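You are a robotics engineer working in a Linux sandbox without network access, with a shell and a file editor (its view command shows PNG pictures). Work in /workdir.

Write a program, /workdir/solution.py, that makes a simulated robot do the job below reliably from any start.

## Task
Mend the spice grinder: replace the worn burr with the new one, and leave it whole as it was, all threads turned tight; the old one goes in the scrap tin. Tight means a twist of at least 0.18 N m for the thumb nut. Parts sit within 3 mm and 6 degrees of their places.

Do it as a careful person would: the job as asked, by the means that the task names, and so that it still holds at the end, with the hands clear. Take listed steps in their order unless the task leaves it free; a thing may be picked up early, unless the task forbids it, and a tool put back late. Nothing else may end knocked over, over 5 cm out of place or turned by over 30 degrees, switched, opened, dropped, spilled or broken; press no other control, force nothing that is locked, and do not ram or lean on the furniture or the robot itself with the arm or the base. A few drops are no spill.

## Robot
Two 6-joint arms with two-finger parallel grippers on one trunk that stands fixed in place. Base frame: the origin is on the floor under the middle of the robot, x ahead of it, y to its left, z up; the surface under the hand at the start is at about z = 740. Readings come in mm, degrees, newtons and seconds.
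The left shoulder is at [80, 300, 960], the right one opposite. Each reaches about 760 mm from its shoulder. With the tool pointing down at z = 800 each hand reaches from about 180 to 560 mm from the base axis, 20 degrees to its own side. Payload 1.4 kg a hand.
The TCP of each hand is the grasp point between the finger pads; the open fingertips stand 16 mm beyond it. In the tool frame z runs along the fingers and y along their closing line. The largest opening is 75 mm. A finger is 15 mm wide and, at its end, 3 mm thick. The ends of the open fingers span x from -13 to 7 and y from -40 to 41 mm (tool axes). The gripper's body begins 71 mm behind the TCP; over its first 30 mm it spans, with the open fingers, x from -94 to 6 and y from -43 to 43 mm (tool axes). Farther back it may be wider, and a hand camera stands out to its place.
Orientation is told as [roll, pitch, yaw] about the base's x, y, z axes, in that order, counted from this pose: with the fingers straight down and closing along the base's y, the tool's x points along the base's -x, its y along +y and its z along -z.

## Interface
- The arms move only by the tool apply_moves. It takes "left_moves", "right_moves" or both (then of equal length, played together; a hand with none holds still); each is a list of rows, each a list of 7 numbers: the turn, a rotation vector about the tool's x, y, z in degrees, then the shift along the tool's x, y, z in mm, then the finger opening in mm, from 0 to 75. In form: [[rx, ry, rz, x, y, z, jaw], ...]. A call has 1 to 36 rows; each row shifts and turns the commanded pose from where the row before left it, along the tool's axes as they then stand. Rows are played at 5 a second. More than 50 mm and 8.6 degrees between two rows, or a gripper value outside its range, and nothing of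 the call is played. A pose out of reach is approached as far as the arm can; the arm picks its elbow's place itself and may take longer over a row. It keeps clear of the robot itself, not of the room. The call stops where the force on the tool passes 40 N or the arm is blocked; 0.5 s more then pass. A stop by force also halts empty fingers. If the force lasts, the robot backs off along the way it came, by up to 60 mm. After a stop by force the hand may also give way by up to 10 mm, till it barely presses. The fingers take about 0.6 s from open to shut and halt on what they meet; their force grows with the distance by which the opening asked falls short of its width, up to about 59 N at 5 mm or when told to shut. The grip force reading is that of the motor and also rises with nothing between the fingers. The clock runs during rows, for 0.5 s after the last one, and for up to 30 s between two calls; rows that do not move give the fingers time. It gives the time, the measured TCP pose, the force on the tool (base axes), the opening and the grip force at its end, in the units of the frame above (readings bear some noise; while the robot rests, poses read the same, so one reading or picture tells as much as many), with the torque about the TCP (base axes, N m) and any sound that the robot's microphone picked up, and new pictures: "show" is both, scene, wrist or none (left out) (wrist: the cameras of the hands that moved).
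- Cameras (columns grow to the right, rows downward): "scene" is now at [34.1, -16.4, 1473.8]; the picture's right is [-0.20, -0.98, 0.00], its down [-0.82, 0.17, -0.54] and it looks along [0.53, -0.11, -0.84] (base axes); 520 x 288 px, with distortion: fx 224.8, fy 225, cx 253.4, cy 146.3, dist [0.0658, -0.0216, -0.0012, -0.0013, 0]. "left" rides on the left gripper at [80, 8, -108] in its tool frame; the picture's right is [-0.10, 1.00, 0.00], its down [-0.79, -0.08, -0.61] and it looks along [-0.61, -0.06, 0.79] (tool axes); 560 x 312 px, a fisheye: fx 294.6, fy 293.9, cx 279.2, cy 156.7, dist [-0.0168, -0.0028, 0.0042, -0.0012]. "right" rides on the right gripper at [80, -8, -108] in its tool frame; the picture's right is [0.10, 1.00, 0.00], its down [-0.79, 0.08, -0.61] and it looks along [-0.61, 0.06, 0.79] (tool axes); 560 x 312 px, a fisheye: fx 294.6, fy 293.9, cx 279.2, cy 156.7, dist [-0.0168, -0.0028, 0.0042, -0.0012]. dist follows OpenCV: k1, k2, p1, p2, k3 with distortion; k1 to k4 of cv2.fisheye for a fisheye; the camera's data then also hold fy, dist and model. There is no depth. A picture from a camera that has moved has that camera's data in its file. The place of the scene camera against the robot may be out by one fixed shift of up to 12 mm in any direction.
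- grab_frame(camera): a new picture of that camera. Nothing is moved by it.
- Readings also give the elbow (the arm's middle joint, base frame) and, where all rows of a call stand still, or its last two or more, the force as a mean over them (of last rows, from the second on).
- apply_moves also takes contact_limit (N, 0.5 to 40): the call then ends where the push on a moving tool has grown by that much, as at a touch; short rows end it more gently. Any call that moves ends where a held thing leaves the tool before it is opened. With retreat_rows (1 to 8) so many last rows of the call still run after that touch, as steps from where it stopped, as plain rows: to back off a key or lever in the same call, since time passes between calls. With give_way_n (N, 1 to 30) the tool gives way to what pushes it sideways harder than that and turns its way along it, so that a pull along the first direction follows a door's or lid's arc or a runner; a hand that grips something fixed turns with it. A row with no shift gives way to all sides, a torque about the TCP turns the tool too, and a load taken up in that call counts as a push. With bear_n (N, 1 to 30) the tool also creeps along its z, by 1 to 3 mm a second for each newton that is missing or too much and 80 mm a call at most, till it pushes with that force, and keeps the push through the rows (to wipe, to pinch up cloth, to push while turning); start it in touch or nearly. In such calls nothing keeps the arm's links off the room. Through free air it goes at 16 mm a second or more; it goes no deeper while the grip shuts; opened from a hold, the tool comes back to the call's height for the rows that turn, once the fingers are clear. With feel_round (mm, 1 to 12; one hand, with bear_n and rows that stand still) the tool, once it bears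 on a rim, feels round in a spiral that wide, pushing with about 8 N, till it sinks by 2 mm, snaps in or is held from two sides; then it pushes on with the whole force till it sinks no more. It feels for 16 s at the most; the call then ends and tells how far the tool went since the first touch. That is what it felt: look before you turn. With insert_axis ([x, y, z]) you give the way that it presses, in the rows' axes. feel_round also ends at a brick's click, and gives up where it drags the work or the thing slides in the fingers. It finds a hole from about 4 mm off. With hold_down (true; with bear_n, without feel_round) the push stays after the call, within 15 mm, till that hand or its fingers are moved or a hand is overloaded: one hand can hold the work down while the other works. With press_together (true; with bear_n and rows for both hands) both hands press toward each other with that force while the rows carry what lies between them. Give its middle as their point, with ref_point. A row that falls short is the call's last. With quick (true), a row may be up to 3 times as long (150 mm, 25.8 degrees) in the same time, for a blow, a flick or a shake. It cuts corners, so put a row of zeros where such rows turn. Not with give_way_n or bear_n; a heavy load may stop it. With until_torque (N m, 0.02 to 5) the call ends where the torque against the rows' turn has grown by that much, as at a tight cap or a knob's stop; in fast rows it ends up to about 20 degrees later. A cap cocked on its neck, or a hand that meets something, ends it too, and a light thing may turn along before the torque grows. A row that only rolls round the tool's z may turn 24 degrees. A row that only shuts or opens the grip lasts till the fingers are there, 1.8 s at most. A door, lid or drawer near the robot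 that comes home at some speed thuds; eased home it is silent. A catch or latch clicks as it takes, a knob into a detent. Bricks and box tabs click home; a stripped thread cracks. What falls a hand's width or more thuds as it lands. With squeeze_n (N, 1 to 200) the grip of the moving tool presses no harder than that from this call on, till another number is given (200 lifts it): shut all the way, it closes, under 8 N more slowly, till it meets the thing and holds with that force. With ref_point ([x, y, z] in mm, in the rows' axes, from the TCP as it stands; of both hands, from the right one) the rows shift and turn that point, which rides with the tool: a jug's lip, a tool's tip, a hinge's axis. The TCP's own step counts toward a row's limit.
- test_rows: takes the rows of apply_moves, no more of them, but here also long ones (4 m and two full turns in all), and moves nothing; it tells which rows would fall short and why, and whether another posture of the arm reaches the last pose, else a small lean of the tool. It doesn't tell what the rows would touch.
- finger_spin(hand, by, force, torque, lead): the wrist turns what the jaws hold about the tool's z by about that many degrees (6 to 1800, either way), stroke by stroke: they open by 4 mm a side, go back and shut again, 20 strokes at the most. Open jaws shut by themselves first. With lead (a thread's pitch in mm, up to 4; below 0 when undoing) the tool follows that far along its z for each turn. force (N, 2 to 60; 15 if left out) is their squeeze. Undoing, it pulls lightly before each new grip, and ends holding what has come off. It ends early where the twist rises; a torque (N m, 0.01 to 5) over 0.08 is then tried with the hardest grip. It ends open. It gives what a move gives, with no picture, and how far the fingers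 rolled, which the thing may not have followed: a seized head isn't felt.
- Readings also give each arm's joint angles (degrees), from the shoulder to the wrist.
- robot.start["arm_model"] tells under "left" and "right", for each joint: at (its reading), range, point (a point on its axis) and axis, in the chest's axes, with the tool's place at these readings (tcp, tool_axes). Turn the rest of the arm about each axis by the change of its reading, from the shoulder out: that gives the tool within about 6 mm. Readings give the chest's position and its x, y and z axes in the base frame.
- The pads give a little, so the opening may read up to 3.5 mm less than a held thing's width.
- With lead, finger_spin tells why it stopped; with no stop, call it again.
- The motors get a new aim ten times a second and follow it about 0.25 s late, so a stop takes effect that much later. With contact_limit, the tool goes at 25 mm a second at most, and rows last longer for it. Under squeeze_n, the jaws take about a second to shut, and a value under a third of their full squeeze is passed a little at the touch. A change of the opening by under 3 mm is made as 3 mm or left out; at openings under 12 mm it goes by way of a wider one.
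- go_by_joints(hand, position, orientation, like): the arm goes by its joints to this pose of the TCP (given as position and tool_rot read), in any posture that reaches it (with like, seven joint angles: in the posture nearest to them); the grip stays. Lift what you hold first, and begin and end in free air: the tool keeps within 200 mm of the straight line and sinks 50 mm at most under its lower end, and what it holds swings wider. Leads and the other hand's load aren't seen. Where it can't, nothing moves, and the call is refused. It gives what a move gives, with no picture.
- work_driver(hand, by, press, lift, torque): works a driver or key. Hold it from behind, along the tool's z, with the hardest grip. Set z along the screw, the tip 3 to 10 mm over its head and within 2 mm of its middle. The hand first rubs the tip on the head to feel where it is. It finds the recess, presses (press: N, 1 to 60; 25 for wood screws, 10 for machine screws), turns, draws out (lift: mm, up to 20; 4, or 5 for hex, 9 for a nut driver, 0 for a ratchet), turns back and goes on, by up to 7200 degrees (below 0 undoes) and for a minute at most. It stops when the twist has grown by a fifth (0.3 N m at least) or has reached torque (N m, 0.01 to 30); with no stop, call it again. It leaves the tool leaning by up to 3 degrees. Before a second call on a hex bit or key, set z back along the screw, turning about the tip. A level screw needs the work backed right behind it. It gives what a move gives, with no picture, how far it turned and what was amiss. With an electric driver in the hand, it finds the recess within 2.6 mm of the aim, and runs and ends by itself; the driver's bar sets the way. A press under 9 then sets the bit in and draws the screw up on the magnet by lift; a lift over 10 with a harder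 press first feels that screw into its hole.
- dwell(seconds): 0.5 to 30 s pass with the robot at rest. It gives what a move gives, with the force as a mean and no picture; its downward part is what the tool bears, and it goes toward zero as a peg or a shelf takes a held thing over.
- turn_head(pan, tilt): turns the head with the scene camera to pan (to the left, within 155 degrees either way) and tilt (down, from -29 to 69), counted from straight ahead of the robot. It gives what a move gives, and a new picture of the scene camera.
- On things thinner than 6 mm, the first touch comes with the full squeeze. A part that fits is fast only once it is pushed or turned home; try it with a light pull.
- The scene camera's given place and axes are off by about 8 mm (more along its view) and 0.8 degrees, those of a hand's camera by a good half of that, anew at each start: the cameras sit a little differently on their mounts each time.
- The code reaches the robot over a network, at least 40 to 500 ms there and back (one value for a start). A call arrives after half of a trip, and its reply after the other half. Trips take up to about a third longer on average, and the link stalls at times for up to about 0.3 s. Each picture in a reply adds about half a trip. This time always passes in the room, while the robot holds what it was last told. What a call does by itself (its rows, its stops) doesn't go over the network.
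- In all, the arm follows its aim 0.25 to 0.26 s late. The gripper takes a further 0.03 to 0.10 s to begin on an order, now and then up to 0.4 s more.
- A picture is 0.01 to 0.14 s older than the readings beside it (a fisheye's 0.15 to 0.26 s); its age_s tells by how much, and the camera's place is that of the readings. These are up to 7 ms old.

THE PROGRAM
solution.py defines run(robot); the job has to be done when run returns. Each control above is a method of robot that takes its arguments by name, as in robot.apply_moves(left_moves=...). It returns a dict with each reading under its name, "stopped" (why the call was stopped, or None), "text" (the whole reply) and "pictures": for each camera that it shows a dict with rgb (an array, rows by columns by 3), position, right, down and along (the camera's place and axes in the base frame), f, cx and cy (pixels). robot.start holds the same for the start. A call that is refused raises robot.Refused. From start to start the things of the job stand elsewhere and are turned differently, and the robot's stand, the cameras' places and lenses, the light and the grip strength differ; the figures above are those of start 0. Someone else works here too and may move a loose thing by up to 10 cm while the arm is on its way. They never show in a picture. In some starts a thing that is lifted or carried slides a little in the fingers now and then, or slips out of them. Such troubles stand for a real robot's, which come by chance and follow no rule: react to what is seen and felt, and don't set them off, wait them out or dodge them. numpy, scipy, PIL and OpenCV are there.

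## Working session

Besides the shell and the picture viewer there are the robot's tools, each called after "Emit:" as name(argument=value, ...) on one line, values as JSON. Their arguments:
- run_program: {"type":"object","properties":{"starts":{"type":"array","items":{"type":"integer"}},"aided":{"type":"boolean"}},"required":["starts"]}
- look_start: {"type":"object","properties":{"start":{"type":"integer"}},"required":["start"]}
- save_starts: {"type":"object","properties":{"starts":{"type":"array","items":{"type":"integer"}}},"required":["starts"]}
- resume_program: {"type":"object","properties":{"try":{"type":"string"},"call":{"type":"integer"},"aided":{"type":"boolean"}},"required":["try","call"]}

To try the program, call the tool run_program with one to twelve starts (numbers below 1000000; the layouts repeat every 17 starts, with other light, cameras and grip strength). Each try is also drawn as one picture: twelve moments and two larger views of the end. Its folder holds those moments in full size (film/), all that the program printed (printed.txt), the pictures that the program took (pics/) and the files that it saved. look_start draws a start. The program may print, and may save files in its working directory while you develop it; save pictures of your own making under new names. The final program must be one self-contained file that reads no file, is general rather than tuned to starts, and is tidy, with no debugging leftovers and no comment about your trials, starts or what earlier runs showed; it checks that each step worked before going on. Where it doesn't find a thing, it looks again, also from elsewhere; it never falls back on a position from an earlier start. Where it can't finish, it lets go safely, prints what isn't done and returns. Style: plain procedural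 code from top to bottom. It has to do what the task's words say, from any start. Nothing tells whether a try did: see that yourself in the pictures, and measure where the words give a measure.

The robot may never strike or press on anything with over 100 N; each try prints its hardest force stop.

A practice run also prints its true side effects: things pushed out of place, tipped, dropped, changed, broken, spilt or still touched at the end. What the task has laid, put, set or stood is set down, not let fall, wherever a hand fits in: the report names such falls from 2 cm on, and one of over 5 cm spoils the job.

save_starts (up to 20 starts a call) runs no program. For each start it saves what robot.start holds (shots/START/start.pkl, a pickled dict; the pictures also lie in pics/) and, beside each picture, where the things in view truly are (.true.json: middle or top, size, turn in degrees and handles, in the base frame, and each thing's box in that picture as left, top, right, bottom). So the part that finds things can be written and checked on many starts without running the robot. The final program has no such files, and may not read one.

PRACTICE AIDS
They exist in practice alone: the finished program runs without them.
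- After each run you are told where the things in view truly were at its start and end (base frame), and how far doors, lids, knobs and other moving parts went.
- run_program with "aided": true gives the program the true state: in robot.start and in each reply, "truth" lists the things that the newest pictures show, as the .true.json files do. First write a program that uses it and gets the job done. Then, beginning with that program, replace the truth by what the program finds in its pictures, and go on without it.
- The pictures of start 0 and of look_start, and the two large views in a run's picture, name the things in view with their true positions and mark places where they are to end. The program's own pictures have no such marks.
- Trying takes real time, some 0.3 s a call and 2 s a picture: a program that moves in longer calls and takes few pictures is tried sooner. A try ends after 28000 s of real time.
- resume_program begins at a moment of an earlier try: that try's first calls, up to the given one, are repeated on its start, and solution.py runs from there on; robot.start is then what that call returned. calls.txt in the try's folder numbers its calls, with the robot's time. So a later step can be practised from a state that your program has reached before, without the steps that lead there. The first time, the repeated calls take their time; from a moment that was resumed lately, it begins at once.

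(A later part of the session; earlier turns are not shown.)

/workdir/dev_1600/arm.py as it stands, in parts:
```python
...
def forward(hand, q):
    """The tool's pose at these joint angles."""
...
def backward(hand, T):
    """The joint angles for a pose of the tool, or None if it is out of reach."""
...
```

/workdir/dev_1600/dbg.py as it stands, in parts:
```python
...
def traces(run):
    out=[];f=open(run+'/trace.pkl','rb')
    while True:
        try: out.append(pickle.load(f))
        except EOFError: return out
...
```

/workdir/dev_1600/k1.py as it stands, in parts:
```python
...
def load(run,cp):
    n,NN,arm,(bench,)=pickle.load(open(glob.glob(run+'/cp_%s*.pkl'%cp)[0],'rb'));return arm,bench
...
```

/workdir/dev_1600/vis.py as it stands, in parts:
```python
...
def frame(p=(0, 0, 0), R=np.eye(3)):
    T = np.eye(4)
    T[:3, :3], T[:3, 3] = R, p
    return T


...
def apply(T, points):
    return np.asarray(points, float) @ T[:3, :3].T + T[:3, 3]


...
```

```bash
cd /workdir/dev; cat > y6.py <<'EOF'
from job import *
import pickle
np.set_printoptions(precision=0,suppress=True,linewidth=200)
TF,TH,JF,JH,free,hit=pickle.load(open('/tmp/y3.pkl','rb'))
def dbox(P,X0=150,Z0=830):
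    d=np.stack([P[...,0]-X0,P[...,2]-Z0],-1);return np.linalg.norm(np.maximum(d,0),axis=-1)+np.minimum(d.max(-1),0)
near=(JF[:,:,1].min(1)>-400)&(JF[:,3,0]>240);TF,JF=TF[near],JF[near]
old=lambda J:(J[:,4,0]<192)&(J[:,4,2]<940)|(np.hypot(J[:,4,0]-60,J[:,4,1]+300)<105)
for nm,P in(('box',np.array([(x,y,z) for x in(-94,6) for y in(-45,45) for z in(-190,-60)]+[(7,-40,16),(7,40,16)],float)),
            ('box2',np.array([(x,y,z) for x in(-94,6) for y in(-45,45) for z in(-130,-60)]+[(-44,0,-200)],float)),
            ('box3',np.array([(-90,y,z) for y in(-50,50) for z in(-170,-50)]+[(0,y,z) for y in(-50,50) for z in(-170,-20)],float))):
    dF=dbox(np.einsum('nij,kj->nki',TF[:,:3,:3],P)+TF[:,None,:3,3]).min(1);dH=dbox(np.einsum('nij,kj->nki',TH[:,:3,:3],P)+TH[:,None,:3,3]).min(1)
    rest=~old(JH)&(JH[:,3,0]>240)
    print(nm,'hits not caught by the old rule',rest.sum(),np.percentile(dH[rest],[0,25,50,75,90,95,100]))
    for m in(15,20,25,30,35,40): print('  ',m,'missed',(dH[rest]>m).sum(),'free barred',((dF<m)&~old(JF)).sum())
    for k in np.flatnonzero(rest&(dH>35)): print(hit[k][1],JH[k].ravel(),dH[k].round())
for q in([74,59,61,57,110,-54],[63,31,152,-48,136,-80]):
    T=forward('right',np.array(q,float));print(dbox(apply(T,P)).min())
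EOF
python3 y6.py
```

```text
box hits not caught by the old rule 70 [-18.   9.  24.  27.  37.  44.  60.]
   15 missed 45 free barred 35
   20 missed 42 free barred 53
   25 missed 29 free barred 67
   30 missed 14 free barred 87
   35 missed 8 free barred 128
   40 missed 7 free barred 171
[ 71.  39.  90.  52.  98. -81.] [ 119. -124. 1165.  192.   93. 1058.  191.   92.  984.  252.   62.  826.  312.   39.  945.] 42.0
[ 71.  36. 117. -36.  83. -51.] [ 117. -133. 1172.  170.   22.  981.  191.   84.  946.  249.  210.  844.  289.   81.  851.] 60.0
[ 62.  29. 109.  53. 103. -42.] [ 129. -168. 1190.  225.   16. 1047.  218.    3.  975.  247.  -85.  830.  263. -126.  957.] 36.0
[ 70.  37. 116.  62. 156. -52.] [ 120. -131. 1170.  176.   25.  979.  162.  -15.  919.  304. -111.  905.  246.  -63. 1016.] 50.0
[ 70.  39. 100.   7.  84. -61.] [ 125. -126. 1166.  197.   68. 1022.  211.  107.  961.  258.  174.  810.  309.   67.  874.] 41.0
[ 40.   3. 143.  33.  83. -87.] [  86. -278. 1224.  228. -158. 1053.  228. -157.  979.  244. -175.  809.  306. -244.  906.] 49.0
[  24.    7.  146.   32.   75. -105.] [ 106. -280. 1222.  258. -213. 1032.  253. -215.  959.  251. -214.  787.  324. -291.  869.] 44.0
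[ 57.  24. 118.  34.  82. -67.] [ 130. -191. 1200.  237.  -27. 1042.  239.  -23.  968.  251.  -38.  797.  310. -113.  892.] 43.0
box2 hits not caught by the old rule 70 [-25.  10.  23.  27.  37.  43.  60.]
   15 missed 47 free barred 26
   20 missed 41 free barred 37
   25 missed 27 free barred 54
   30 missed 11 free barred 77
   35 missed 8 free barred 123
   40 missed 7 free barred 156
[ 71.  39.  90.  52.  98. -81.] [ 119. -124. 1165.  192.   93. 1058.  191.   92.  984.  252.   62.  826.  312.   39.  945.] 42.0
[ 71.  36. 117. -36.  83. -51.] [ 117. -133. 1172.  170.   22.  981.  191.   84.  946.  249.  210.  844.  289.   81.  851.] 60.0
[ 62.  29. 109.  53. 103. -42.] [ 129. -168. 1190.  225.   16. 1047.  218.    3.  975.  247.  -85.  830.  263. -126.  957.] 36.0
[ 73.  55.  92.  17. 155.  21.] [ 129.  -74. 1112.  183.  101.  938.  189.  119.  867.  321.   61.  774.  195.   14.  779.] 43.0
[ 70.  39. 100.   7.  84. -61.] [ 125. -126. 1166.  197.   68. 1022.  211.  107.  961.  258.  174.  810.  309.   67.  874.] 41.0
[ 40.   3. 143.  33.  83. -87.] [  86. -278. 1224.  228. -158. 1053.  228. -157.  979.  244. -175.  809.  306. -244.  906.] 49.0
[  24.    7.  146.   32.   75. -105.] [ 106. -280. 1222.  258. -213. 1032.  253. -215.  959.  251. -214.  787.  324. -291.  869.] 44.0
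[ 57.  24. 118.  34.  82. -67.] [ 130. -191. 1200.  237.  -27. 1042.  239.  -23.  968.  251.  -38.  797.  310. -113.  892.] 43.0
box3 hits not caught by the old rule 70 [-18.   4.  20.  29.  33.  37.  58.]
   15 missed 44 free barred 40
   20 missed 35 free barred 60
   25 missed 29 free barred 75
   30 missed 15 free barred 106
   35 missed 4 free barred 138
   40 missed 2 free barred 194
[ 71.  36. 117. -36.  83. -51.] [ 117. -133. 1172.  170.   22.  981.  191.   84.  946.  249.  210.  844.  289.   81.  851.] 58.0
[ 70.  37. 116.  62. 156. -52.] [ 120. -131. 1170.  176.   25.  979.  162.  -15.  919.  304. -111.  905.  246.  -63. 1016.] 47.0
[ 40.   3. 143.  33.  83. -87.] [  86. -278. 1224.  228. -158. 1053.  228. -157.  979.  244. -175.  809.  306. -244.  906.] 39.0
[ 46.  18. 167. -61.  70. -13.] [ 132. -226. 1211.  158. -199.  961.  201. -155.  919.  242.  -45.  794.  202. -173.  783.] 39.0
21.994060934332936
1.3505870938951148
```

```bash
cd /workdir/dev; python3 - <<'EOF'
import dbg,numpy as np
from job import *
for s in(79,76):
    tr=dbg.traces('/workdir/runs/021_start%d'%s)
    ks=[k for k,t in enumerate(tr) if 'out of reach' in t['text']]
    print(s,ks[:8]);print([l for l in tr[ks[0]]['text'].split('\n') if 'reach' in l or 'command' in l])
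    for k in range(ks[0]-1,ks[0]+(9 if s==79 else 5)):
        t=tr[k];print(k,len(t['rows']),t['q'].round(1),(t['qc']-t['q']).round(1) if t['qc'] is not None else None,gap(forward('right',t['qc']),forward('right',t['q'])).round(1),'reach' in t['text'])
EOF
grep -n "pouring\|MISCH\|TROUBLE\|recognise\|parking\|dropped" /workdir/runs/021_start77/log.txt | cut -c1-200 | tail -50
```

```text
79 [115, 118, 121, 124, 127, 130]
["right hand out of reach, approached as far as the arm can: row 17 (row 17: the arm would meet the robot's body; short by 3.0 mm and 5.0 degrees)"]
114 12 [63.8 35.8 95.3 27.9 89.7 -2.9] [ 0.3 -1.3  0.6 -1.   0.8  0.7] [ 1.1  3.6  8.1  1.3 -1.2 -0.6] False
115 30 [ 74.   58.9  61.   57.4 110.  -54.2] [  5.5  15.8 -15.7  10.8  12.  -27.4] [ -6.2  22.7 -36.6 -24.6  -5.2  30.8] True
116 3 [ 74.   59.   60.9  57.5 110.  -54.3] [-0.  -0.   0.1 -0.2 -0.   0.1] [-0.   0.2 -0.1  0.1 -0.  -0.1] False
117 5 [ 74.1  56.8  56.7  63.7 110.3 -54.5] [-0.1 -2.  -1.1  1.2 -0.3  0.3] [ 1.2  3.7 20.5  2.1 -0.3 -0.3] False
118 14 [ 75.   58.5  53.9  65.7 112.  -57.9] [  4.5  16.2  -8.6   2.5  10.1 -23.7] [ -6.   15.  -74.9 -22.3  -4.   26.2] True
119 3 [ 75.   58.5  53.8  65.8 112.  -58. ] [ 0.  -0.   0.1 -0.2 -0.   0.1] [-0.2  0.3 -0.2  0.1 -0.  -0.1] False
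120 5 [ 74.9  57.5  47.7  73.1 112.1 -58.3] [ 0.1 -1.7 -1.9  1.2 -0.1  0.5] [-0.3  4.6 21.4  2.5 -0.6 -0.3] False
121 11 [ 76.   62.3  46.9  71.3 115.5 -65.8] [  3.5  12.4  -1.6  -3.1   6.6 -15.8] [-11.2   7.6 -82.4 -16.2  -2.1  17.8] True
122 3 [ 76.   62.2  47.1  71.1 115.6 -66.1] [-0.   0.1 -0.2  0.2 -0.1  0.3] [-0.4 -0.4 -0.2 -0.   0.1 -0.2] False
123 5 [ 76.   63.3  36.9  80.1 115.7 -66.2] [-0.1 -0.1  0.7  0.1 -0.2  0.4] [-0.6 -3.1 -2.5 -0.5  0.3 -0.4] False
76 [410, 416, 422, 428, 434, 440, 446, 469]
['right hand out of reach, approached as far as the arm can: row 20 (row 20: joint 4 at its end (1 is at the shoulder); short by 7.0 mm and 1.0 degrees)']
409 19 [ 55.4  70.   72.9  65.1 163.2 -58.6] [-0.4  0.6  0.5  0.   1.9  0.3] [ 1.5 -3.5  0.1 -1.6 -1.   0.4] False
410 36 [  27.1   54.7   54.1   86.2   63.1 -109.9] [-2.2 -0.5  3.8 -1.7 -0.7 -2.4] [  0.3 -15.1 -11.2   0.9   1.1  -0.3] True
411 3 [  27.1   54.9   53.5   87.    63.  -110.3] [ 0.  -0.2  0.5 -0.8  0.1  0.4] [ 1.1  0.1 -1.1 -0.1 -0.4 -0.3] False
412 7 [  25.3   37.3   75.5   70.6   60.1 -112.5] [ 0.1 -3.2  1.9 -2.7  0.1  0.2] [ 4.7  3.  15.   1.6 -3.6  0. ] False
413 9 [  26.9   52.2   60.6   83.6   60.6 -110.5] [ 0.4  0.  -0.7  0.   1.5  1.2] [ 2.3 -0.8  1.2 -1.5 -0.8 -0.3] False
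414 36 [ 56.9  70.5  71.7  66.1 161.8 -56.3] [-0.4  2.5 -2.5  4.1  4.   2.5] [ 4.  -0.1  3.5 -3.5 -2.2  1. ] False
969:  recognise nut 0.33 [779.11 -39.19 751.66] [ 0.5  -0.87 -0.02] -60
982:  recognise nut 0.31 [762.51   9.6  753.25] [ 0.17 -0.98  0.  ] -80
998:  recognise nut 0.5 [777.32   2.85 752.11] [ 0.47  0.88 -0.  ] 62
1011:  recognise nut 0.39 [756.56 130.88 753.42] [ 0.72 -0.69 -0.  ] -44
1024:  recognise nut 0.38 [ 732.76 -141.17  753.55] [ 0.48 -0.88  0.  ] -61
1025:TROUBLE 1126.9 ('the nut stays in the hopper',)
1029:TROUBLE 1146.8 ('the hopper is not where it was', 'hopper')
1046:  recognise hopper 0.67 [294.32 -13.1  742.05] [ 0.   -0.01  1.  ] -3
1062:  recognise hopper 0.63 [295.79 -10.34 740.56] [0.   0.03 1.  ] 1
1074:  pouring [ 357.9  -335.44  832.08] -78 14 -90
1076:  parking [330.8  -62.79 811.51] cost -11 tilt 0 side 0 margin 45
1099:  recognise nut 0.49 [784.67  12.12 753.38] [1.   0.06 0.  ] 3
1112:  recognise nut 0.39 [756.06  95.75 752.84] [-0.71  0.7  -0.  ] -225
1125:  recognise nut 0.37 [ 716.48 -144.59  753.03] [0.95 0.33 0.  ] 19
1142:  recognise nut 0.44 [771.93   0.7  752.26] [ 0. -1. -0.] -90
1155:  recognise nut 0.38 [ 732.84 -154.98  740.17] [ 0. -0.  1.] 0
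1168:  recognise nut 0.39 [703.17  -9.59 753.65] [ 0.5  -0.86 -0.  ] -60
1186:  recognise nut 0.39 [ 722.03 -140.81  751.42] [ 0.28 -0.96 -0.01] -74
1199:  recognise nut 0.3 [763.84  -9.81 752.47] [0.27 0.96 0.  ] 74
1212:  recognise nut 0.3 [778.6  -52.59 752.61] [ 0.84 -0.54 -0.01] -33
1228:  recognise nut 0.51 [788.31  12.12 753.23] [-1.   -0.01  0.  ] -179
1241:  recognise nut 0.38 [758.67 111.8  738.62] [ 0. -0.  1.] 0
1254:  recognise nut 0.36 [755.28 -84.2  752.72] [ 0.45 -0.89 -0.01] -63
1255:TROUBLE 1358.8 ('not to be found: nut',)
1272:  recognise nut 0.43 [763.99  -9.25 753.24] [0.68 0.73 0.  ] 47
1285:  recognise nut 0.41 [758.83 100.37 752.36] [-0.89  0.45  0.  ] -207
1298:  recognise nut 0.37 [ 734.43 -136.88  757.07] [-0. -0. -1.] 0
1315:  recognise nut 0.38 [762.2   -6.65 752.62] [ 0.97 -0.25 -0.  ] -15
1328:  recognise nut 0.41 [754.43  92.66 752.63] [-0.22  0.97 -0.  ] -257
1341:  recognise nut 0.45 [700.77  -6.69 753.57] [ 0.7  -0.72 -0.  ] -46
1359:  recognise nut 0.36 [ 734.58 -153.9   752.45] [-0.98 -0.17 -0.  ] -170
1372:  recognise nut 0.28 [749.61   2.09 752.12] [ 0.88 -0.48 -0.  ] -29
1385:  recognise nut 0.34 [797.43 -51.73 751.95] [-0.97 -0.25 -0.  ] -166
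1401:  recognise nut 0.47 [771.63   9.71 751.94] [ 0.96  0.28 -0.  ] 16
1414:  recognise nut 0.46 [752.53 127.04 753.7 ] [ 0.55 -0.84 -0.  ] -57
1427:  recognise nut 0.39 [ 726.65 -143.29  753.39] [ 0.5  -0.87  0.  ] -60
1428:TROUBLE 1478.9 ('not to be found: nut',)
1445:  recognise nut 0.36 [771.03 -12.26 753.07] [-0.41  0.91 -0.  ] -246
1458:  recognise nut 0.37 [739.13 108.67 752.16] [ 0.9  -0.44 -0.01] -26
1471:  recognise nut 0.36 [ 718.61 -131.29  753.02] [ 0.75 -0.67 -0.02] -42
1488:  recognise nut 0.49 [773.67 -18.32 752.75] [ 0.26  0.97 -0.  ] 75
1501:  recognise nut 0.41 [760.39  95.76 752.45] [-0.22  0.97 -0.  ] -257
1514:  recognise nut 0.44 [ 786.89 -100.74  752.15] [-0.51  0.86  0.01] -239
1532:  recognise nut 0.35 [ 715.99 -163.85  752.22] [0.85 0.53 0.01] 32
1545:  recognise nut 0.31 [777.09 -39.61 752.23] [ 0.51 -0.86 -0.01] -60
1558:  recognise nut 0.28 [760.84   7.14 752.78] [ 0.21 -0.98 -0.  ] -78
1574:  recognise nut 0.48 [774.91  -2.89 752.29] [ 0.26  0.97 -0.  ] 75
1587:  recognise nut 0.43 [749.52 121.27 753.57] [ 0.85 -0.53  0.01] -32
1600:  recognise nut 0.37 [756.48 -84.02 752.25] [ 0.47 -0.88 -0.01] -62
1601:TROUBLE 1600.4 ('not to be found: nut',)
```

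```bash
cd /workdir/runs; grep -n "pouring\|MISCH\|TROUBLE\|parking\|dropped\|=====\|gripped\|down w\|heard" 021_start77/log.txt | cut -c1-250 | head -24; cd ../dev; python3 - <<'EOF'
import dbg,numpy as np,glob,pickle
from job import *
for s in(77,76):
    print(s)
    last=None
    for f in sorted(glob.glob('/workdir/runs/021_start%d/v*.pkl'%s)):
        v=pickle.load(open(f,'rb'))
    for t in dbg.traces('/workdir/runs/021_start%d'%s):
        if 'heard' in t['text']: print(t['t'],t['ctx'].get('step'),len(t['rows']),[l for l in t['text'].split('\n') if 'heard' in l],forward('right',t['q'])[:3,3].round())
EOF
```

```text
1:===== 00 camera t 0.0 view 0 bias [0. 0. 0. 0. 0. 0.]
6:===== 01 nut t 13.5 view 3 bias [ 0.07 -0.4   0.05 -0.03  0.12 -0.1 ]
244:  parking [452.84   9.32 757.79] cost -24 tilt 0 side 0 margin 43
246:MISCHIEF ('nut', '01') [ 455.33 -137.98  929.31] part tilt 0.9488993613820529 0
247:419.2 dropped w 0.0 0.0 F [0.77, -0.03, 1.74] T [-0.01, 0.07, 0.05]  base [478, -159, 828] y-73 t0 | nut [467, -163, 855] y108 t83
248:TROUBLE 419.2 ('the arm was stopped (mischief)',)
421:===== 02 crank t 525.4 view 63 bias [-0.18 -0.32  1.13 -0.53 -0.05  0.09]
430:550.0 gripped w 21.2 31.1 F [-0.11, -0.23, 3.89] T [-0.03, 0.11, 0.03]  base [478, -159, 828] y-73 t0 | crank [494, -191, 908] y-73 t4
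435:  parking [389.69  20.79 768.24] cost -21 tilt 2 side 0 margin 45
439:567.8 down w 21.2 30.6 F [-3.75, -4.07, 1.94] T [0.02, 0.09, -0.01]  base [478, -159, 828] y-73 t0 | crank [422, -4, 760] y-47 t3
441:===== 03 hopper t 571.2 view 68 bias [-0.02 -0.33  0.15  0.38  0.06 -0.08]
450:583.1 gripped w 19.1 35.1 F [0.16, -0.67, 2.92] T [0.08, 0.14, -0.02]  base [478, -159, 828] y-73 t0 | hopper [484, -157, 855] y-73 t0
458:  pouring [ 357.9  -335.44  832.08] -78 14 -90
460:  parking [330.8  -62.79 812.36] cost -11 tilt 0 side 0 margin 45
465:636.4 down w 19.1 34.8 F [-0.62, -1.61, 4.02] T [-0.05, 0.26, -0.04]  base [478, -159, 828] y-73 t0 | hopper [337, -61, 777] y-51 t0
639:TROUBLE 750.6 ('the nut stays in the hopper',)
646:779.4 gripped w 19.1 35.0 F [-0.56, -0.74, 2.31] T [-0.12, 0.0, 0.0]  base [478, -159, 828] y-73 t0 | hopper [337, -61, 777] y-51 t0
651:  pouring [ 357.9  -335.44  832.08] -78 14 -90
653:  parking [330.8  -62.79 812.67] cost -11 tilt 0 side 0 margin 45
658:828.4 down w 19.1 34.7 F [-0.07, -0.65, 3.69] T [-0.1, 0.3, -0.03]  base [478, -159, 828] y-73 t0 | hopper [339, -60, 777] y-51 t0
832:TROUBLE 940.6 ('the nut stays in the hopper',)
839:967.1 gripped w 19.1 34.3 F [-0.21, -0.75, 2.89] T [0.01, 0.16, 0.05]  base [478, -159, 828] y-73 t0 | hopper [338, -59, 777] y-51 t0
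844:  pouring [ 357.9  -335.44  832.08] -78 14 -90
846:  parking [330.8  -62.79 811.98] cost -11 tilt 0 side 0 margin 45
77
593.0 03 hopper 3 ['heard: thud, thud, thud'] [ 480. -150. 1011.]
76
```

```bash
cd /workdir/runs; grep -n "pouring\|MISCH\|TROUBLE\|parking\|dropped\|=====\|gripped\|down w\|heard\|lift" 021_start76/log.txt | cut -c1-220 | grep -v "lift" | sed -n '8,22p;48,75p'
```

```text
263:426.5 down w 21.3 33.2 F [-1.22, -0.75, 4.03] T [-0.13, 0.0, -0.04]  base [477, -206, 828] y-125 t0 | crank [421, -43, 760] y-49 t2
265:===== 03 hopper t 429.9 view 51 bias [-0.41 -0.33  0.78 -1.02 -0.06 -0.44]
274:443.8 gripped w 19.2 32.5 F [-0.72, 0.16, 2.47] T [0.0, 0.11, -0.03]  base [477, -206, 828] y-125 t0 | hopper [483, -210, 855] y-126 t0
282:  parking [363.45  97.39 812.62] cost -21 tilt 0 side 0 margin 45
287:467.4 down w 19.2 32.5 F [-0.67, -1.89, 3.1] T [-0.04, 0.21, 0.08]  base [477, -206, 828] y-125 t0 | hopper [371, 96, 777] y-86 t1
289:===== 04 ring t 470.8 view 56 bias [-0.48 -0.8   1.3  -0.99  0.09  0.19]
298:486.2 gripped w 45.2 34.2 F [0.16, -1.01, 2.28] T [0.02, 0.13, 0.08]  base [477, -206, 828] y-125 t0 | ring [482, -210, 827] y-126 t0
305:  parking [ 473.15 -375.57  766.25] cost -17 tilt 0 side 0 margin 45
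309:508.1 down w 45.2 34.1 F [-4.2, 1.5, 2.1] T [0.05, 0.12, -0.03]  base [477, -206, 828] y-125 t0 | ring [482, -376, 755] y-147 t1
311:===== 05 worn burr t 511.4 view 61 bias [-0.68  0.11  0.02 -0.96 -0.42 -0.47]
320:530.5 gripped w 30.9 32.7 F [0.22, 0.03, 2.44] T [0.05, 0.07, 0.05]  base [477, -206, 828] y-125 t0 | worn burr [482, -210, 824] y-122 t0
335:556.5 down w 30.9 33.3 F [-4.72, -3.26, 3.84] T [-0.03, 0.12, 0.06]  base [477, -206, 828] y-125 t0
351:===== 06 new burr t 562.6 view 67 bias [-0.8  -1.06  1.24 -0.58 -0.29  0.14]
359:582.4 gripped w 32.0 32.3 F [-0.29, 0.66, 2.46] T [0.0, 0.13, -0.01]  base [477, -206, 828] y-125 t0 | new burr [601, -538, 762] y40 t0
380:616.3 down w 32.0 32.6 F [-0.79, 0.05, 4.08] T [0.0, 0.13, 0.08]  base [477, -206, 828] y-125 t0 | new burr [483, -210, 824] y77 t1
763:  pouring [422.03 -49.93 832.08] -78 14 105
765:TROUBLE 1129.0 ("a place is out of the arm's reach",)
766:  pouring [422.03 -49.93 832.08] -78 14 105
768:TROUBLE 1152.3 ("a place is out of the arm's reach",)
769:  pouring [422.03 -49.93 832.08] -78 14 105
771:TROUBLE 1175.7 ("a place is out of the arm's reach",)
772:  pouring [422.03 -49.93 832.08] -78 14 105
774:TROUBLE 1199.2 ("a place is out of the arm's reach",)
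775:  pouring [422.03 -49.93 832.08] -78 14 105
777:TROUBLE 1222.7 ("a place is out of the arm's reach",)
778:TROUBLE 1222.7 ('the nut could not be got out of the hopper',)
779:  parking [403.32  63.5  812.11] cost -25 tilt 0 side 0 margin 45
784:1239.0 down w 19.0 32.8 F [0.31, -0.36, 1.23] T [-0.02, 0.11, 0.02]  base [477, -206, 828] y-125 t0 | hopper [408, 63, 778] y-96 t2
792:1254.1 gripped w 19.0 32.8 F [0.59, 0.11, 3.13] T [0.04, 0.15, 0.07]  base [477, -206, 828] y-125 t0 | hopper [408, 63, 777] y-96 t0
797:  pouring [422.03 -49.93 832.08] -78 14 105
800:TROUBLE 1282.1 ('the arm was stopped (None)',)
801:  pouring [422.03 -49.93 832.08] -78 14 105
804:TROUBLE 1305.7 ('the arm was stopped (None)',)
805:  pouring [422.03 -49.93 832.08] -78 14 105
808:TROUBLE 1329.2 ('the arm was stopped (None)',)
809:  pouring [422.03 -49.93 832.08] -78 14 105
812:TROUBLE 1352.7 ('the arm was stopped (None)',)
813:  pouring [422.03 -49.93 832.08] -78 14 105
816:TROUBLE 1376.4 ('the arm was stopped (None)',)
817:  pouring [422.03 -49.93 832.08] -78 14 105
820:TROUBLE 1399.8 ('the arm was stopped (None)',)
821:  pouring [422.03 -49.93 832.08] -78 14 105
824:TROUBLE 1423.4 ('the arm was stopped (None)',)
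```

```bash
cd /workdir/dev; python3 - <<'EOF'
import pickle,numpy as np,dbg
from job import *
s=pickle.load(open('/workdir/shots/0/start.pkl','rb'))
m=s['arm_model']['right'];print([ (j['range']) for j in (m['joints'] if 'joints' in m else m.values()) if isinstance(j,dict)])
tr=dbg.traces('/workdir/runs/021_start76')
t=tr[410];T=forward('right',tr[409]['qc'])
for k,r in enumerate(t['rows']):
    T=T@frame(r[3:6],Rotation.from_rotvec(r[:3],degrees=True).as_matrix())
    if 14<k<24: print(k+1,backward('right',T).round(1))
EOF
grep -h "sink" /workdir/runs/021_start*/log.txt | awk '{print $2}' | sort -n | uniq -c | tr '\n' ';'; echo; grep -h "sink" /workdir/runs/020_start*/log.txt | awk '{print $2}' | sort -n | uniq -c | tr '\n' ';'
```

```text
[]
16 [  33.    43.7   72.    71.    76.8 -101.5]
17 [  30.8   45.9   68.4   74.8   71.2 -104.2]
18 [  28.6   48.8   64.5   78.9   65.9 -107.2]
19 [  26.6   52.2   59.9   83.6   60.7 -110.5]
20 [  25.8   56.4   50.7   89.1   62.2 -111.4]
21 [  28.4   46.7   68.3   77.7   60.5 -107.9]
22 [  25.1   54.8   53.7   88.1   62.3 -112.1]
23 [  28.9   48.3   65.3   78.8   60.4 -107.4]
24 [  24.8   52.6   57.7   86.3   62.4 -112.4]
    200 1;     15 2;      5 3;      4 4;      4 5;      3 6;      3 7;      2 8;      2 9;      2 10;      2 11;      2 12;      2 13;      2 14;
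    231 1;     19 2;     11 3;      6 4;      3 5;      3 6;      2 7;      2 8;      1 9;      1 10;      1 11;      1 12;      1 13;      1 14;
```

```bash
cd /workdir/runs; for r in 020 021; do for d in ${r}_start*; do echo -n "$d: "; awk '/=====/{if(n)printf "%s:%d ",s,n; s=$3; if($3=="new")s="burr"; n=0} /^  sink/{n++} END{if(n)printf "%s:%d",s,n; print ""}' $d/log.txt; done; done
```

```text
020_start64: burr:7 ring:7 hopper:6 crank:2 nut:1 
020_start65: burr:7 ring:7 hopper:6 crank:2 nut:4 
020_start66: burr:8 ring:8 hopper:6 crank:5 nut:3 
020_start67: 
020_start68: 
020_start69: burr:7 ring:7 hopper:7 crank:2 nut:1 
020_start70: burr:7 ring:7 hopper:6 crank:5 nut:4 
020_start71: burr:8 ring:7 hopper:6 crank:2 nut:17 
020_start72: burr:7 ring:7 hopper:6 crank:2 nut:1 
020_start73: burr:7 ring:7 hopper:6 crank:9 nut:6 
020_start74: burr:7 ring:7 hopper:6 crank:5 nut:1 
020_start75: burr:7 ring:9 hopper:7 crank:2 nut:2
021_start76: burr:7 ring:7 hopper:5 crank:2 
021_start77: 
021_start78: burr:7 ring:7 hopper:5 crank:3 nut:21 
021_start79: 
021_start80: burr:7 ring:7 hopper:5 crank:2 nut:2 
021_start81: 
021_start82: burr:7 ring:7 hopper:5 crank:2 nut:1 
021_start83: burr:7 ring:7 hopper:5 crank:3 nut:1 
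021_start84: burr:7 ring:9 hopper:6 crank:2 nut:2 
021_start85: burr:7 ring:7 hopper:5 crank:2 nut:1 
021_start86: burr:8 ring:7 hopper:5 crank:23 nut:1 
021_start87: burr:7 ring:8 hopper:5 crank:2 nut:2 
```

```bash
cd /workdir/runs; awk '/===== 09/,/===== 10/' 021_start86/log.txt | grep "sink\|hover\|TROUBLE\|down w\|settle\|fitted" | cut -c1-190; echo; awk '/===== 10/,/===== 11/' 021_start78/log.txt | grep "sink\|hover\|TROUBLE\|down w\|started\|fitted" | cut -c1-190
```

```text
  settle 5 [1.28 0.19 0.11]
  hover [ 1.22  1.43 10.64  0.09 -0.39  0.59]
  settle 5 [-0.12 -0.08 -1.36]
  hover [-1.18  1.12 -1.47  0.38 -0.14 -0.33]
  settle 5 [-0.26 -0.35 -0.79]
  hover [ 0.19  0.18 -0.86  0.17 -0.21 -0.57]
  sink 1 13.1 [ 1.8   1.12  5.97  0.46 -0.9  -0.64] [-0.36  0.23  2.02] [-1.26 -0.78  0.    0.    0.    0.45]
  sink 2 13.1 [-0.09  0.87  4.3   0.41 -0.89 -0.08] [0.78 1.31 1.35] [-1.27 -1.33  0.    0.    0.    0.5 ]
  sink 3 13.1 [-0.55  1.12  2.64  0.66 -0.53  3.03] [0.81 1.1  1.68] [-0.87 -2.31  0.    0.    0.    0.48]
  sink 4 13.1 [ 1.3  -0.65  4.24  1.03 -1.01 -3.03] [ 0.81 -0.45  1.88] [-1.6  -1.62  0.    0.    0.    0.5 ]
  sink 5 13.1 [-1.19  0.81  2.16  0.63 -0.5  -0.04] [1.54 1.24 1.59] [-1.15 -2.25  0.    0.    0.    0.53]
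  sink 1 0.0 [ 0.31  0.51  6.07  0.67 -1.04  0.33] [-0.28  1.04  1.71] [-1.37 -2.6   0.    0.    0.    0.3 ]
  sink 2 0.0 [-0.23  0.42  4.94  0.92 -0.83 -0.03] [-0.5   0.8   1.34] [-1.28 -2.83  0.    0.    0.    0.32]
  sink 3 0.0 [-0.2   0.52  5.48  0.78 -0.72  3.27] [0.62 1.22 1.73] [-1.12 -3.39  0.    0.    0.    0.14]
  sink 4 0.0 [ 0.    0.66  6.49  1.3  -0.72 -2.88] [0.   0.95 1.98] [-0.95 -3.62  0.    0.    0.    0.05]
  sink 5 0.0 [-0.04  0.5   6.76  1.16 -1.13  0.22] [-0.35  1.12  1.99] [-1.3  -4.04  0.    0.    0.   -0.1 ]
  sink 6 0.0 [ 0.    0.69  7.07  1.35 -0.92  3.24] [-0.44  1.08  2.31] [-0.89 -4.79  0.    0.    0.   -0.27]
  sink 7 0.0 [ 1.52 -0.46 13.11  1.73 -1.19 -3.34] [0.88 0.57 8.25] [-2.11 -3.9   0.    0.    0.   -0.03]
  sink 8 0.0 [-0.44  0.35  7.85  1.23 -1.28  0.42] [-0.38  0.99  2.05] [-2.11 -4.75  0.    0.    0.   -0.32]
  sink 9 0.0 [-0.39  0.48  7.51  1.37 -1.05  3.07] [-1.03  0.83  1.95] [-1.1  -4.82  0.    0.    0.   -0.37]
  sink 10 0.0 [-0.15  0.7   6.26  1.88 -1.09 -3.35] [-0.11  0.95  2.48] [-1.82 -4.97  0.    0.    0.   -0.13]
  sink 11 0.0 [-0.03  0.53  5.8   1.77 -0.93  0.56] [0.82 2.03 2.42] [-1.38 -6.23  0.    0.    0.   -0.52]
  sink 12 0.0 [-0.65  0.5   4.63  1.3  -0.97  2.89] [0.13 1.39 1.62] [-0.6  -5.56  0.    0.    0.   -0.45]
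  sink 13 0.0 [-0.34  0.67  6.09  2.18 -0.87 -2.69] [0.2  1.7  2.56] [-1.38 -6.61  0.    0.    0.   -0.66]
  sink 14 0.0 [-0.06  0.49  7.82  2.14 -0.59  0.08] [-0.15  1.5   2.16] [-0.1  -7.24  0.    0.    0.   -0.72]
TROUBLE 885.2 ('the crank does not go down the shaft',)
  hover [-0.07  1.7  11.3   0.19 -0.47 -0.08]
  settle 5 [ 0.5   0.32 -0.54]
  hover [ 0.09  0.01 -0.79  0.56 -0.49  0.47]
  sink 1 13.1 [ 1.41  0.76  3.04  0.9  -1.04  0.6 ] [-0.17  0.64  1.88] [-0.99 -0.53  0.    0.    0.   -0.42]
  sink 2 13.1 [ 0.29 -0.22  0.68  0.75 -0.95  0.25] [0.04 0.54 1.52] [-1.26 -0.31  0.    0.    0.   -0.6 ]
  sink 1 0.0 [-0.24  0.55  2.99  0.89 -0.76  0.1 ] [-0.12 -0.5   1.98] [-1.09 -0.69  0.    0.    0.   -0.67]
  sink 2 0.0 [-0.35  0.45  1.21  0.9  -0.96  0.33] [0.53 0.06 1.8 ] [-0.92 -0.94  0.    0.    0.   -0.9 ]
914.4 down w 21.1 31.7 F [0.53, 0.06, 1.8] T [0.05, 0.09, -0.02]  base [470, -157, 828] y-82 t0 | crank [481, -190, 911] y-82 t2
918.1 fitted w 36.1 0.0 F [0.48, -0.3, -3.17] T [0.08, -0.01, 0.02]  base [470, -157, 828] y-82 t0 | new burr [476, -156, 824] y-148 t0 | ring [477, -156, 827] y-81 t0 | hopper [476, -156, 8

TROUBLE 933.0 ('the arm was stopped (mischief)',)
1007.5 down w 24.8 31.3 F [-2.0, 0.36, 5.42] T [0.06, 0.09, -0.03]  base [434, -206, 828] y-142 t0 | nut [380, -374, 755] y2 t128
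1078.0 down w 24.4 30.3 F [-2.74, -0.16, 3.85] T [0.08, 0.1, 0.0]  base [434, -206, 828] y-142 t0 | nut [383, -376, 755] y-42 t117
1149.5 down w 24.4 29.9 F [-0.08, -0.65, 3.31] T [-0.08, 0.15, 0.11]  base [434, -206, 828] y-142 t0 | nut [455, 1, 749] y-125 t3
  hover [-0.19  0.73  8.43  0.22 -0.01  0.37]
  hover [ 0.31  0.18 -0.29  0.15 -0.41 -0.34]
  sink 1 5.5 [ 0.37  0.34  0.55  0.15 -0.39 -0.24] [-0.08 -0.99  3.38] [-0.26 -0.24  0.    0.    0.    0.  ]
  sink 2 5.5 [ 1.84  1.55  3.81  0.02 -0.41 -0.25] [ 0.52 -0.72  6.91] [-1.62 -1.26  0.    0.    0.    0.  ]
  sink 3 5.5 [ 0.08 -0.15  0.94 -0.01 -0.29 -0.5 ] [-0.19  0.08  3.34] [-1.66 -1.35  0.    0.    0.    0.  ]
  sink 4 5.5 [-0.16 -0.27  1.07  0.08  0.23 -0.4 ] [1.5  0.46 5.65] [-1.37 -0.93  0.    0.    0.    0.  ]
  sink 5 5.5 [-0.02 -0.08  1.1   0.1   0.15 -0.6 ] [0.79 0.28 3.92] [-1.74 -0.94  0.    0.    0.    0.  ]
  sink 6 5.5 [ 0.83  0.83  4.23  0.17  0.17 -0.29] [ 0.59 -0.04  5.98] [-1.91 -1.78  0.    0.    0.    0.  ]
  sink 7 5.5 [-0.3  -0.23  0.98  0.03  0.18 -0.3 ] [0.73 0.52 4.17] [-1.85 -1.06  0.    0.    0.    0.  ]
  sink 8 5.5 [-0.28 -0.48  1.14  0.01  0.21 -0.45] [0.9  0.13 2.9 ] [-1.98 -1.33  0.    0.    0.    0.  ]
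  sink 9 5.5 [-0.58 -0.51  1.08  0.02  0.41 -0.6 ] [-0.25  0.92  3.31] [-0.83 -0.71  0.    0.    0.    0.  ]
  sink 10 5.5 [-0.39 -0.04  0.91  0.18  0.51 -0.19] [ 0.7  -0.61  3.55] [-1.37 -0.34  0.    0.    0.    0.  ]
  sink 11 5.5 [-0.33 -0.42  1.09 -0.06  0.42 -0.45] [0.23 0.29 3.02] [-0.73 -0.94  0.    0.    0.    0.  ]
  sink 12 5.5 [-0.28 -0.52  0.96 -0.22  0.57 -0.66] [-0.15 -0.15  3.65] [-0.21  0.45  0.    0.    0.    0.  ]
  sink 13 5.5 [-0.74 -0.4   1.04  0.07  0.67 -0.2 ] [0.18 0.01 3.88] [-0.71  0.15  0.    0.    0.    0.  ]
  sink 14 5.5 [ 1.78  1.85  5.07  0.28  0.49 -0.3 ] [-1.19 -0.39  5.61] [-0.71 -1.42  0.    0.    0.    0.  ]
TROUBLE 1232.1 ('the nut does not go down the shaft',)
  hover [ 1.75  0.57 10.92 -0.02 -0.58  0.24]
  hover [-1.49 -0.38 -0.37  0.03 -0.35 -0.36]
  hover [ 0.36 -0.   -0.64  0.32 -0.83 -0.4 ]
  sink 1 5.5 [ 1.56  0.6   5.13  0.51 -1.28 -0.36] [-1.21  0.43  7.24] [-1.09 -0.42  0.    0.    0.    0.  ]
  sink 2 5.5 [ 0.3   0.07  4.05  0.53 -1.36 -0.51] [-0.66  0.93  5.88] [-1.38 -0.4   0.    0.    0.    0.  ]
  sink 3 5.5 [ 1.92  1.56  5.13  0.98 -1.29 -0.29] [0.03 0.16 7.7 ] [-2.7  -1.69  0.    0.    0.    0.  ]
  sink 4 5.5 [ 0.13 -0.53  0.83  0.34 -0.81 -0.37] [0.26 0.81 4.5 ] [-2.61 -1.09  0.    0.    0.    0.  ]
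  sink 5 5.5 [ 0.06 -0.4   0.79  0.41 -0.1  -0.52] [0.17 0.39 3.9 ] [-3.04 -0.88  0.    0.    0.    0.  ]
  sink 6 5.5 [ 0.41 -0.35  0.7   0.54  0.01 -0.27] [0.88 0.51 2.01] [-2.92 -0.9   0.    0.    0.    0.  ]
  sink 7 5.5 [ 0.72 -0.02  0.64  0.61 -0.07 -0.57] [ 1.33 -0.4   4.47] [-3.57 -0.31  0.    0.    0.    0.  ]
1274.7 down w 24.8 30.6 F [1.33, -0.4, 4.47] T [-0.03, 0.15, 0.07]  base [434, -206, 828] y-142 t0 | nut [438, -210, 921] y-151 t0
1278.9 started w 24.8 30.8 F [-5.29, -3.88, -2.2] T [-0.02, 0.18, 0.06]  base [434, -206, 828] y-142 t0 | nut [438, -211, 920] y124 t0
1282.7 fitted w 38.9 0.2 F [-0.12, -0.29, -2.6] T [-0.07, -0.05, 0.02]  base [434, -206, 828] y-142 t0 | new burr [438, -211, 824] y44 t0 | ring [438, -211, 827] y-142 t0 | hopper [438, -210
```

```bash
cd /workdir/runs; for d in 017_start* 019_start* 020_start* 021_start*; do awk -v d=$d '/===== 10/,/===== 11/ { if($1=="sink"){gsub(/\[/," ");gsub(/\]/," "); s=s" "$6} if($0~/TROUBLE/){s=s" T("$4" "$5" "$6" "$7" "$8")"} if($0~/ fitted /){s=s" |"; f=1} if(f&&$1=="on"&&$3=="nut"){gsub(/\[/," ");gsub(/\]/," "); if(n++<5) s=s" h"$7} if($0~/ down w/){n=0;f=0}} END{if(s)print d,s}' $d/log.txt; done | cut -c1-260
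```

```text
017_start19  0.14 | h8.81 h7.66 h5.29 h4.64 h4.33 T(nut does not turn tight',)) 0.43 | h4.97 h7.09 h5.14 h4.75 h4.21
017_start22  -0.01 | h5.04 h5.53 h4.99 h4.58 h4.19
017_start24  4.48 4.58 0.08 | h4.98 h5.37 h4.78 h4.47 h4.22
017_start26  4.64 0.3 | h5.33 h5.59 h5.15 h4.56 h4.24
017_start28  -0.01 | h4.87 h5.25 h4.89 h4.34 h4.07
017_start30  0.12 | T(nut is not down in) T(nut does not come up',)) T(arm was stopped (stopped in) T(nut does not come up',)) T(grinder is not where it) T(arm was stopped (stopped in) h8.22 h5.87 h5.33 h4.82 h4.54
017_start32  0.35 | h5.55 h5.67 h5.47 h5.13 h4.71
017_start33  0.12 | h5.3 h5.7 h5.26 h4.96 h4.41
019_start54  1.21 3.23 0.35 | h5.25 h5.69 h5.07 h4.68 h4.35
019_start56  1.02 0.07 | h4.8 h5.4 h4.83 h4.52 h4.11
019_start57  3.22 4.41 3.57 4.59 4.61 3.93 3.12 2.18 2.54 0.37 | h5.17 h5.55 h4.81 h4.53 h4.1
019_start58  T(arm was stopped (mischief)',) ) -1.34 T(nut is not on the) -0.17 | h5.53 h5.73 h5.51 h5.19 h4.74
019_start61  3.09 4.77 0.42 | h4.88 h5.23 h4.87 h4.28 h3.83
019_start63  T(arm was stopped (stopped in) -0.03 | h5.37 h5.74 h5.33 h4.87 h4.39
020_start64  0.09 | h5.38 h5.8 h5.33 h5. h4.72
020_start65  T(arm was stopped (stopped in) -2.34 T(nut is not on the) T(nut does not come up',) T(fingers missed the nut', 'nut')) 3.51 3.28 0.2 | h5.5 h5.73 h5.27 h4.96 h4.56
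020_start66  2.89 3.46 0.22 | h5.09 h5.4 h5.09 h4.79 h4.4
020_start69  0.14 | h5.34 h5.61 h5.19 h4.78 h4.3
020_start70  0.93 2.89 3.24 -0.16 | h5.03 h5.22 h4.84 h4.59 h4.16
020_start71  4.26 6.12 7.65 4.02 4.99 6.17 6.24 4.67 6.86 5.07 7.11 10.05 6.46 8.38 T(nut does not go down) 2.81 3.64 0.06 | h5.54 h5.86 h5.57 h5.13 h4.72
020_start72  -0.13 | h4.92 h5.29 h4.87 h4.4 h4.05
020_start73  1.21 2.66 3.85 3.76 3.79 0.86 | h4.98 h5.33 h4.92 h4.51 h4.07
020_start74  -0.11 | h4.74 h5.28 h4.86 h4.46 h4.04
020_start75  5. 0.75 T(nut is not on the) T(to be found: nut',) ) T(to be found: nut',) ) T(to be found: nut',) ) T(to be found: nut',) ) T(to be found: nut',) ) T(to be found: nut',) ) T(to be found: nut',) ) T(to be found: nut',) ) T(to be found: nut',) ) T(
021_start76  T(arm was stopped (mischief)',) ) T(place is out of the) T(place is out of the) T(place is out of the) T(place is out of the) T(place is out of the) T(place is out of the) T(place is out of the) T(nut could not be got) T(arm was stopped (None)',) 
021_start78  T(arm was stopped (mischief)',) ) 0.55 3.81 0.94 1.07 1.1 4.23 0.98 1.14 1.08 0.91 1.09 0.96 1.04 5.07 T(nut does not go down) 5.13 4.05 5.13 0.83 0.79 0.7 0.64 | h5.31 h5.49 h5.19 h4.67 h4.24
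021_start80  0.63 -0.47 | h4.83 h5.14 h4.74 h4.27 h3.75
021_start82  -0.31 | h5.11 h5.39 h4.97 h4.62 h4.23
021_start83  0.2 | h5.32 h5.89 h5.5 h5.11 h4.79
021_start84  1.02 -0. | h5.37 h5.78 h5.41 h4.91 h4.4
021_start85  0.33 | h5.47 h5.88 h5.56 h4.99 h4.48
021_start86  0.36 | h5.46 h5.72 h5.35 h4.91 h4.53
021_start87  0.9 0.23 | h5.16 h5.48 h5.05 h4.7 h4.27
```

```bash
cd /workdir/runs; awk '/===== 08/,/===== 09/' 021_start76/log.txt | grep -v "try\|marks" | cut -c1-200 | head -40; grep -h "lift" 021_start*/log.txt | sed 's/\[/ /;s/\]/ /' | awk '{printf "%d\n",$4}' | sort -n | uniq -c | tr '\n' ';'
```

```text
===== 08 hopper t 671.5 view 84 bias [-0.51 -0.31  0.48 -0.53 -0.63 -0.31]
CHECKPOINT 08_hopper call 338
  choose hopper cost -16 pitch 30 side 0 [ 0  0 62] 22 16 lean 30
  travel 20 946 0 [366.42  99.27 846.26] 5 10 7
  part hopper 85 0.07 [ 1.28 -0.99 -0.31 -0.03  0.04 -0.05]
TROUBLE 677.9 ('the hopper is not where it was', 'hopper')
  travel 20 888 0 [ 297.47 -100.74  980.  ] 2 8 1
  travel 20 980 0 [ 359.44 -219.77  980.  ] 1 6 1
  travel 20 980 0 [ 365.29 -353.83  980.  ] 1 6 1
  travel 20 977 0 [ 322.89 -464.27  980.  ] 1 6 1
  recognise hopper 0.64 [341.51 177.58 740.64] [0.02 0.03 1.  ] 2
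  travel 20 887 0 [305.72 153.35 847.1 ] 1 24 5
  travel 20 841 0 [349.78 135.1  847.1 ] 1 10 1
  travel 20 847 0 [319.52 140.71 847.1 ] 1 7 1
  recognise hopper 0.69 [344.96 180.43 747.23] [ 0.01 -0.02  1.  ] -4
  choose hopper cost -16 pitch 30 side 0 [ 0  0 62] 22 16 lean 30
  travel 20 862 0 [342.6  176.44 847.26] 2 2 2
  part hopper 93 0.64 [-0.18  0.49  0.22 -0.12  0.03  0.15]
  part hopper 94 0.58 [-1.9   1.09  0.06 -0.06 -0.18  0.  ]
  settle 3 [ 0.   -0.29 -0.42]
  part hopper 95 0.57 [-0.77  0.32 -0.18  0.11  0.22  0.23]
733.4 gripped w 19.0 33.2 F [0.02, -0.55, 2.62] T [0.05, 0.03, -0.05]  base [477, -206, 828] y-125 t0 | hopper [345, 175, 777] y-87 t0
  lift [ -5.    -8.56 -20.37  -2.78   1.94  -0.23]
TROUBLE 737.5 ('the hopper does not come up', 'hopper')
  travel 20 860 0 [ 297.47 -100.74  980.  ] 5 10 1
  travel 20 976 0 [ 359.44 -219.77  980.  ] 1 7 1
  travel 20 980 0 [ 365.29 -353.83  980.  ] 1 7 1
  travel 20 979 0 [ 322.89 -464.27  980.  ] 1 6 1
  recognise hopper 0.63 [339.63 176.03 740.61] [0.01 0.04 1.  ] 4
  travel 20 867 0 [303.82 151.84 847.05] 1 24 3
  travel 20 846 0 [347.92 133.67 847.05] 1 10 1
  travel 20 847 0 [317.64 139.22 847.05] 1 7 1
  recognise hopper 0.6 [343.5  178.26 747.11] [0.01 0.02 1.  ] 0
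  choose hopper cost -16 pitch 30 side 0 [ 0  0 62] 22 16 lean 30
  travel 20 860 0 [341.14 174.27 847.14] 2 2 2
  part hopper 103 0.44 [ 0.21  0.8   0.31  0.51 -0.28 -0.23]
  part hopper 104 0.6 [-1.95  1.05 -0.06  2.1  -0.32  0.51]
  settle 2 [-0.25 -0.35 -0.85]
  part hopper 105 0.58 [-1.2   0.86 -0.17  0.09  0.07  0.17]
792.1 gripped w 19.0 33.6 F [0.82, 0.48, 3.22] T [-0.05, 0.12, -0.04]  base [477, -206, 828] y-125 t0 | hopper [343, 174, 777] y-87 t0
      1 -20;      1 -17;      2 -15;      2 -14;      3 -13;      2 -12;      2 -11;      4 -10;      7 -9;      8 -8;      9 -7;      5 -6;     11 -5;     10 -4;     28 -3;     40 -2;     61 -1;     80 0;     13 1;      7 2;      1 3;      1 4;
```

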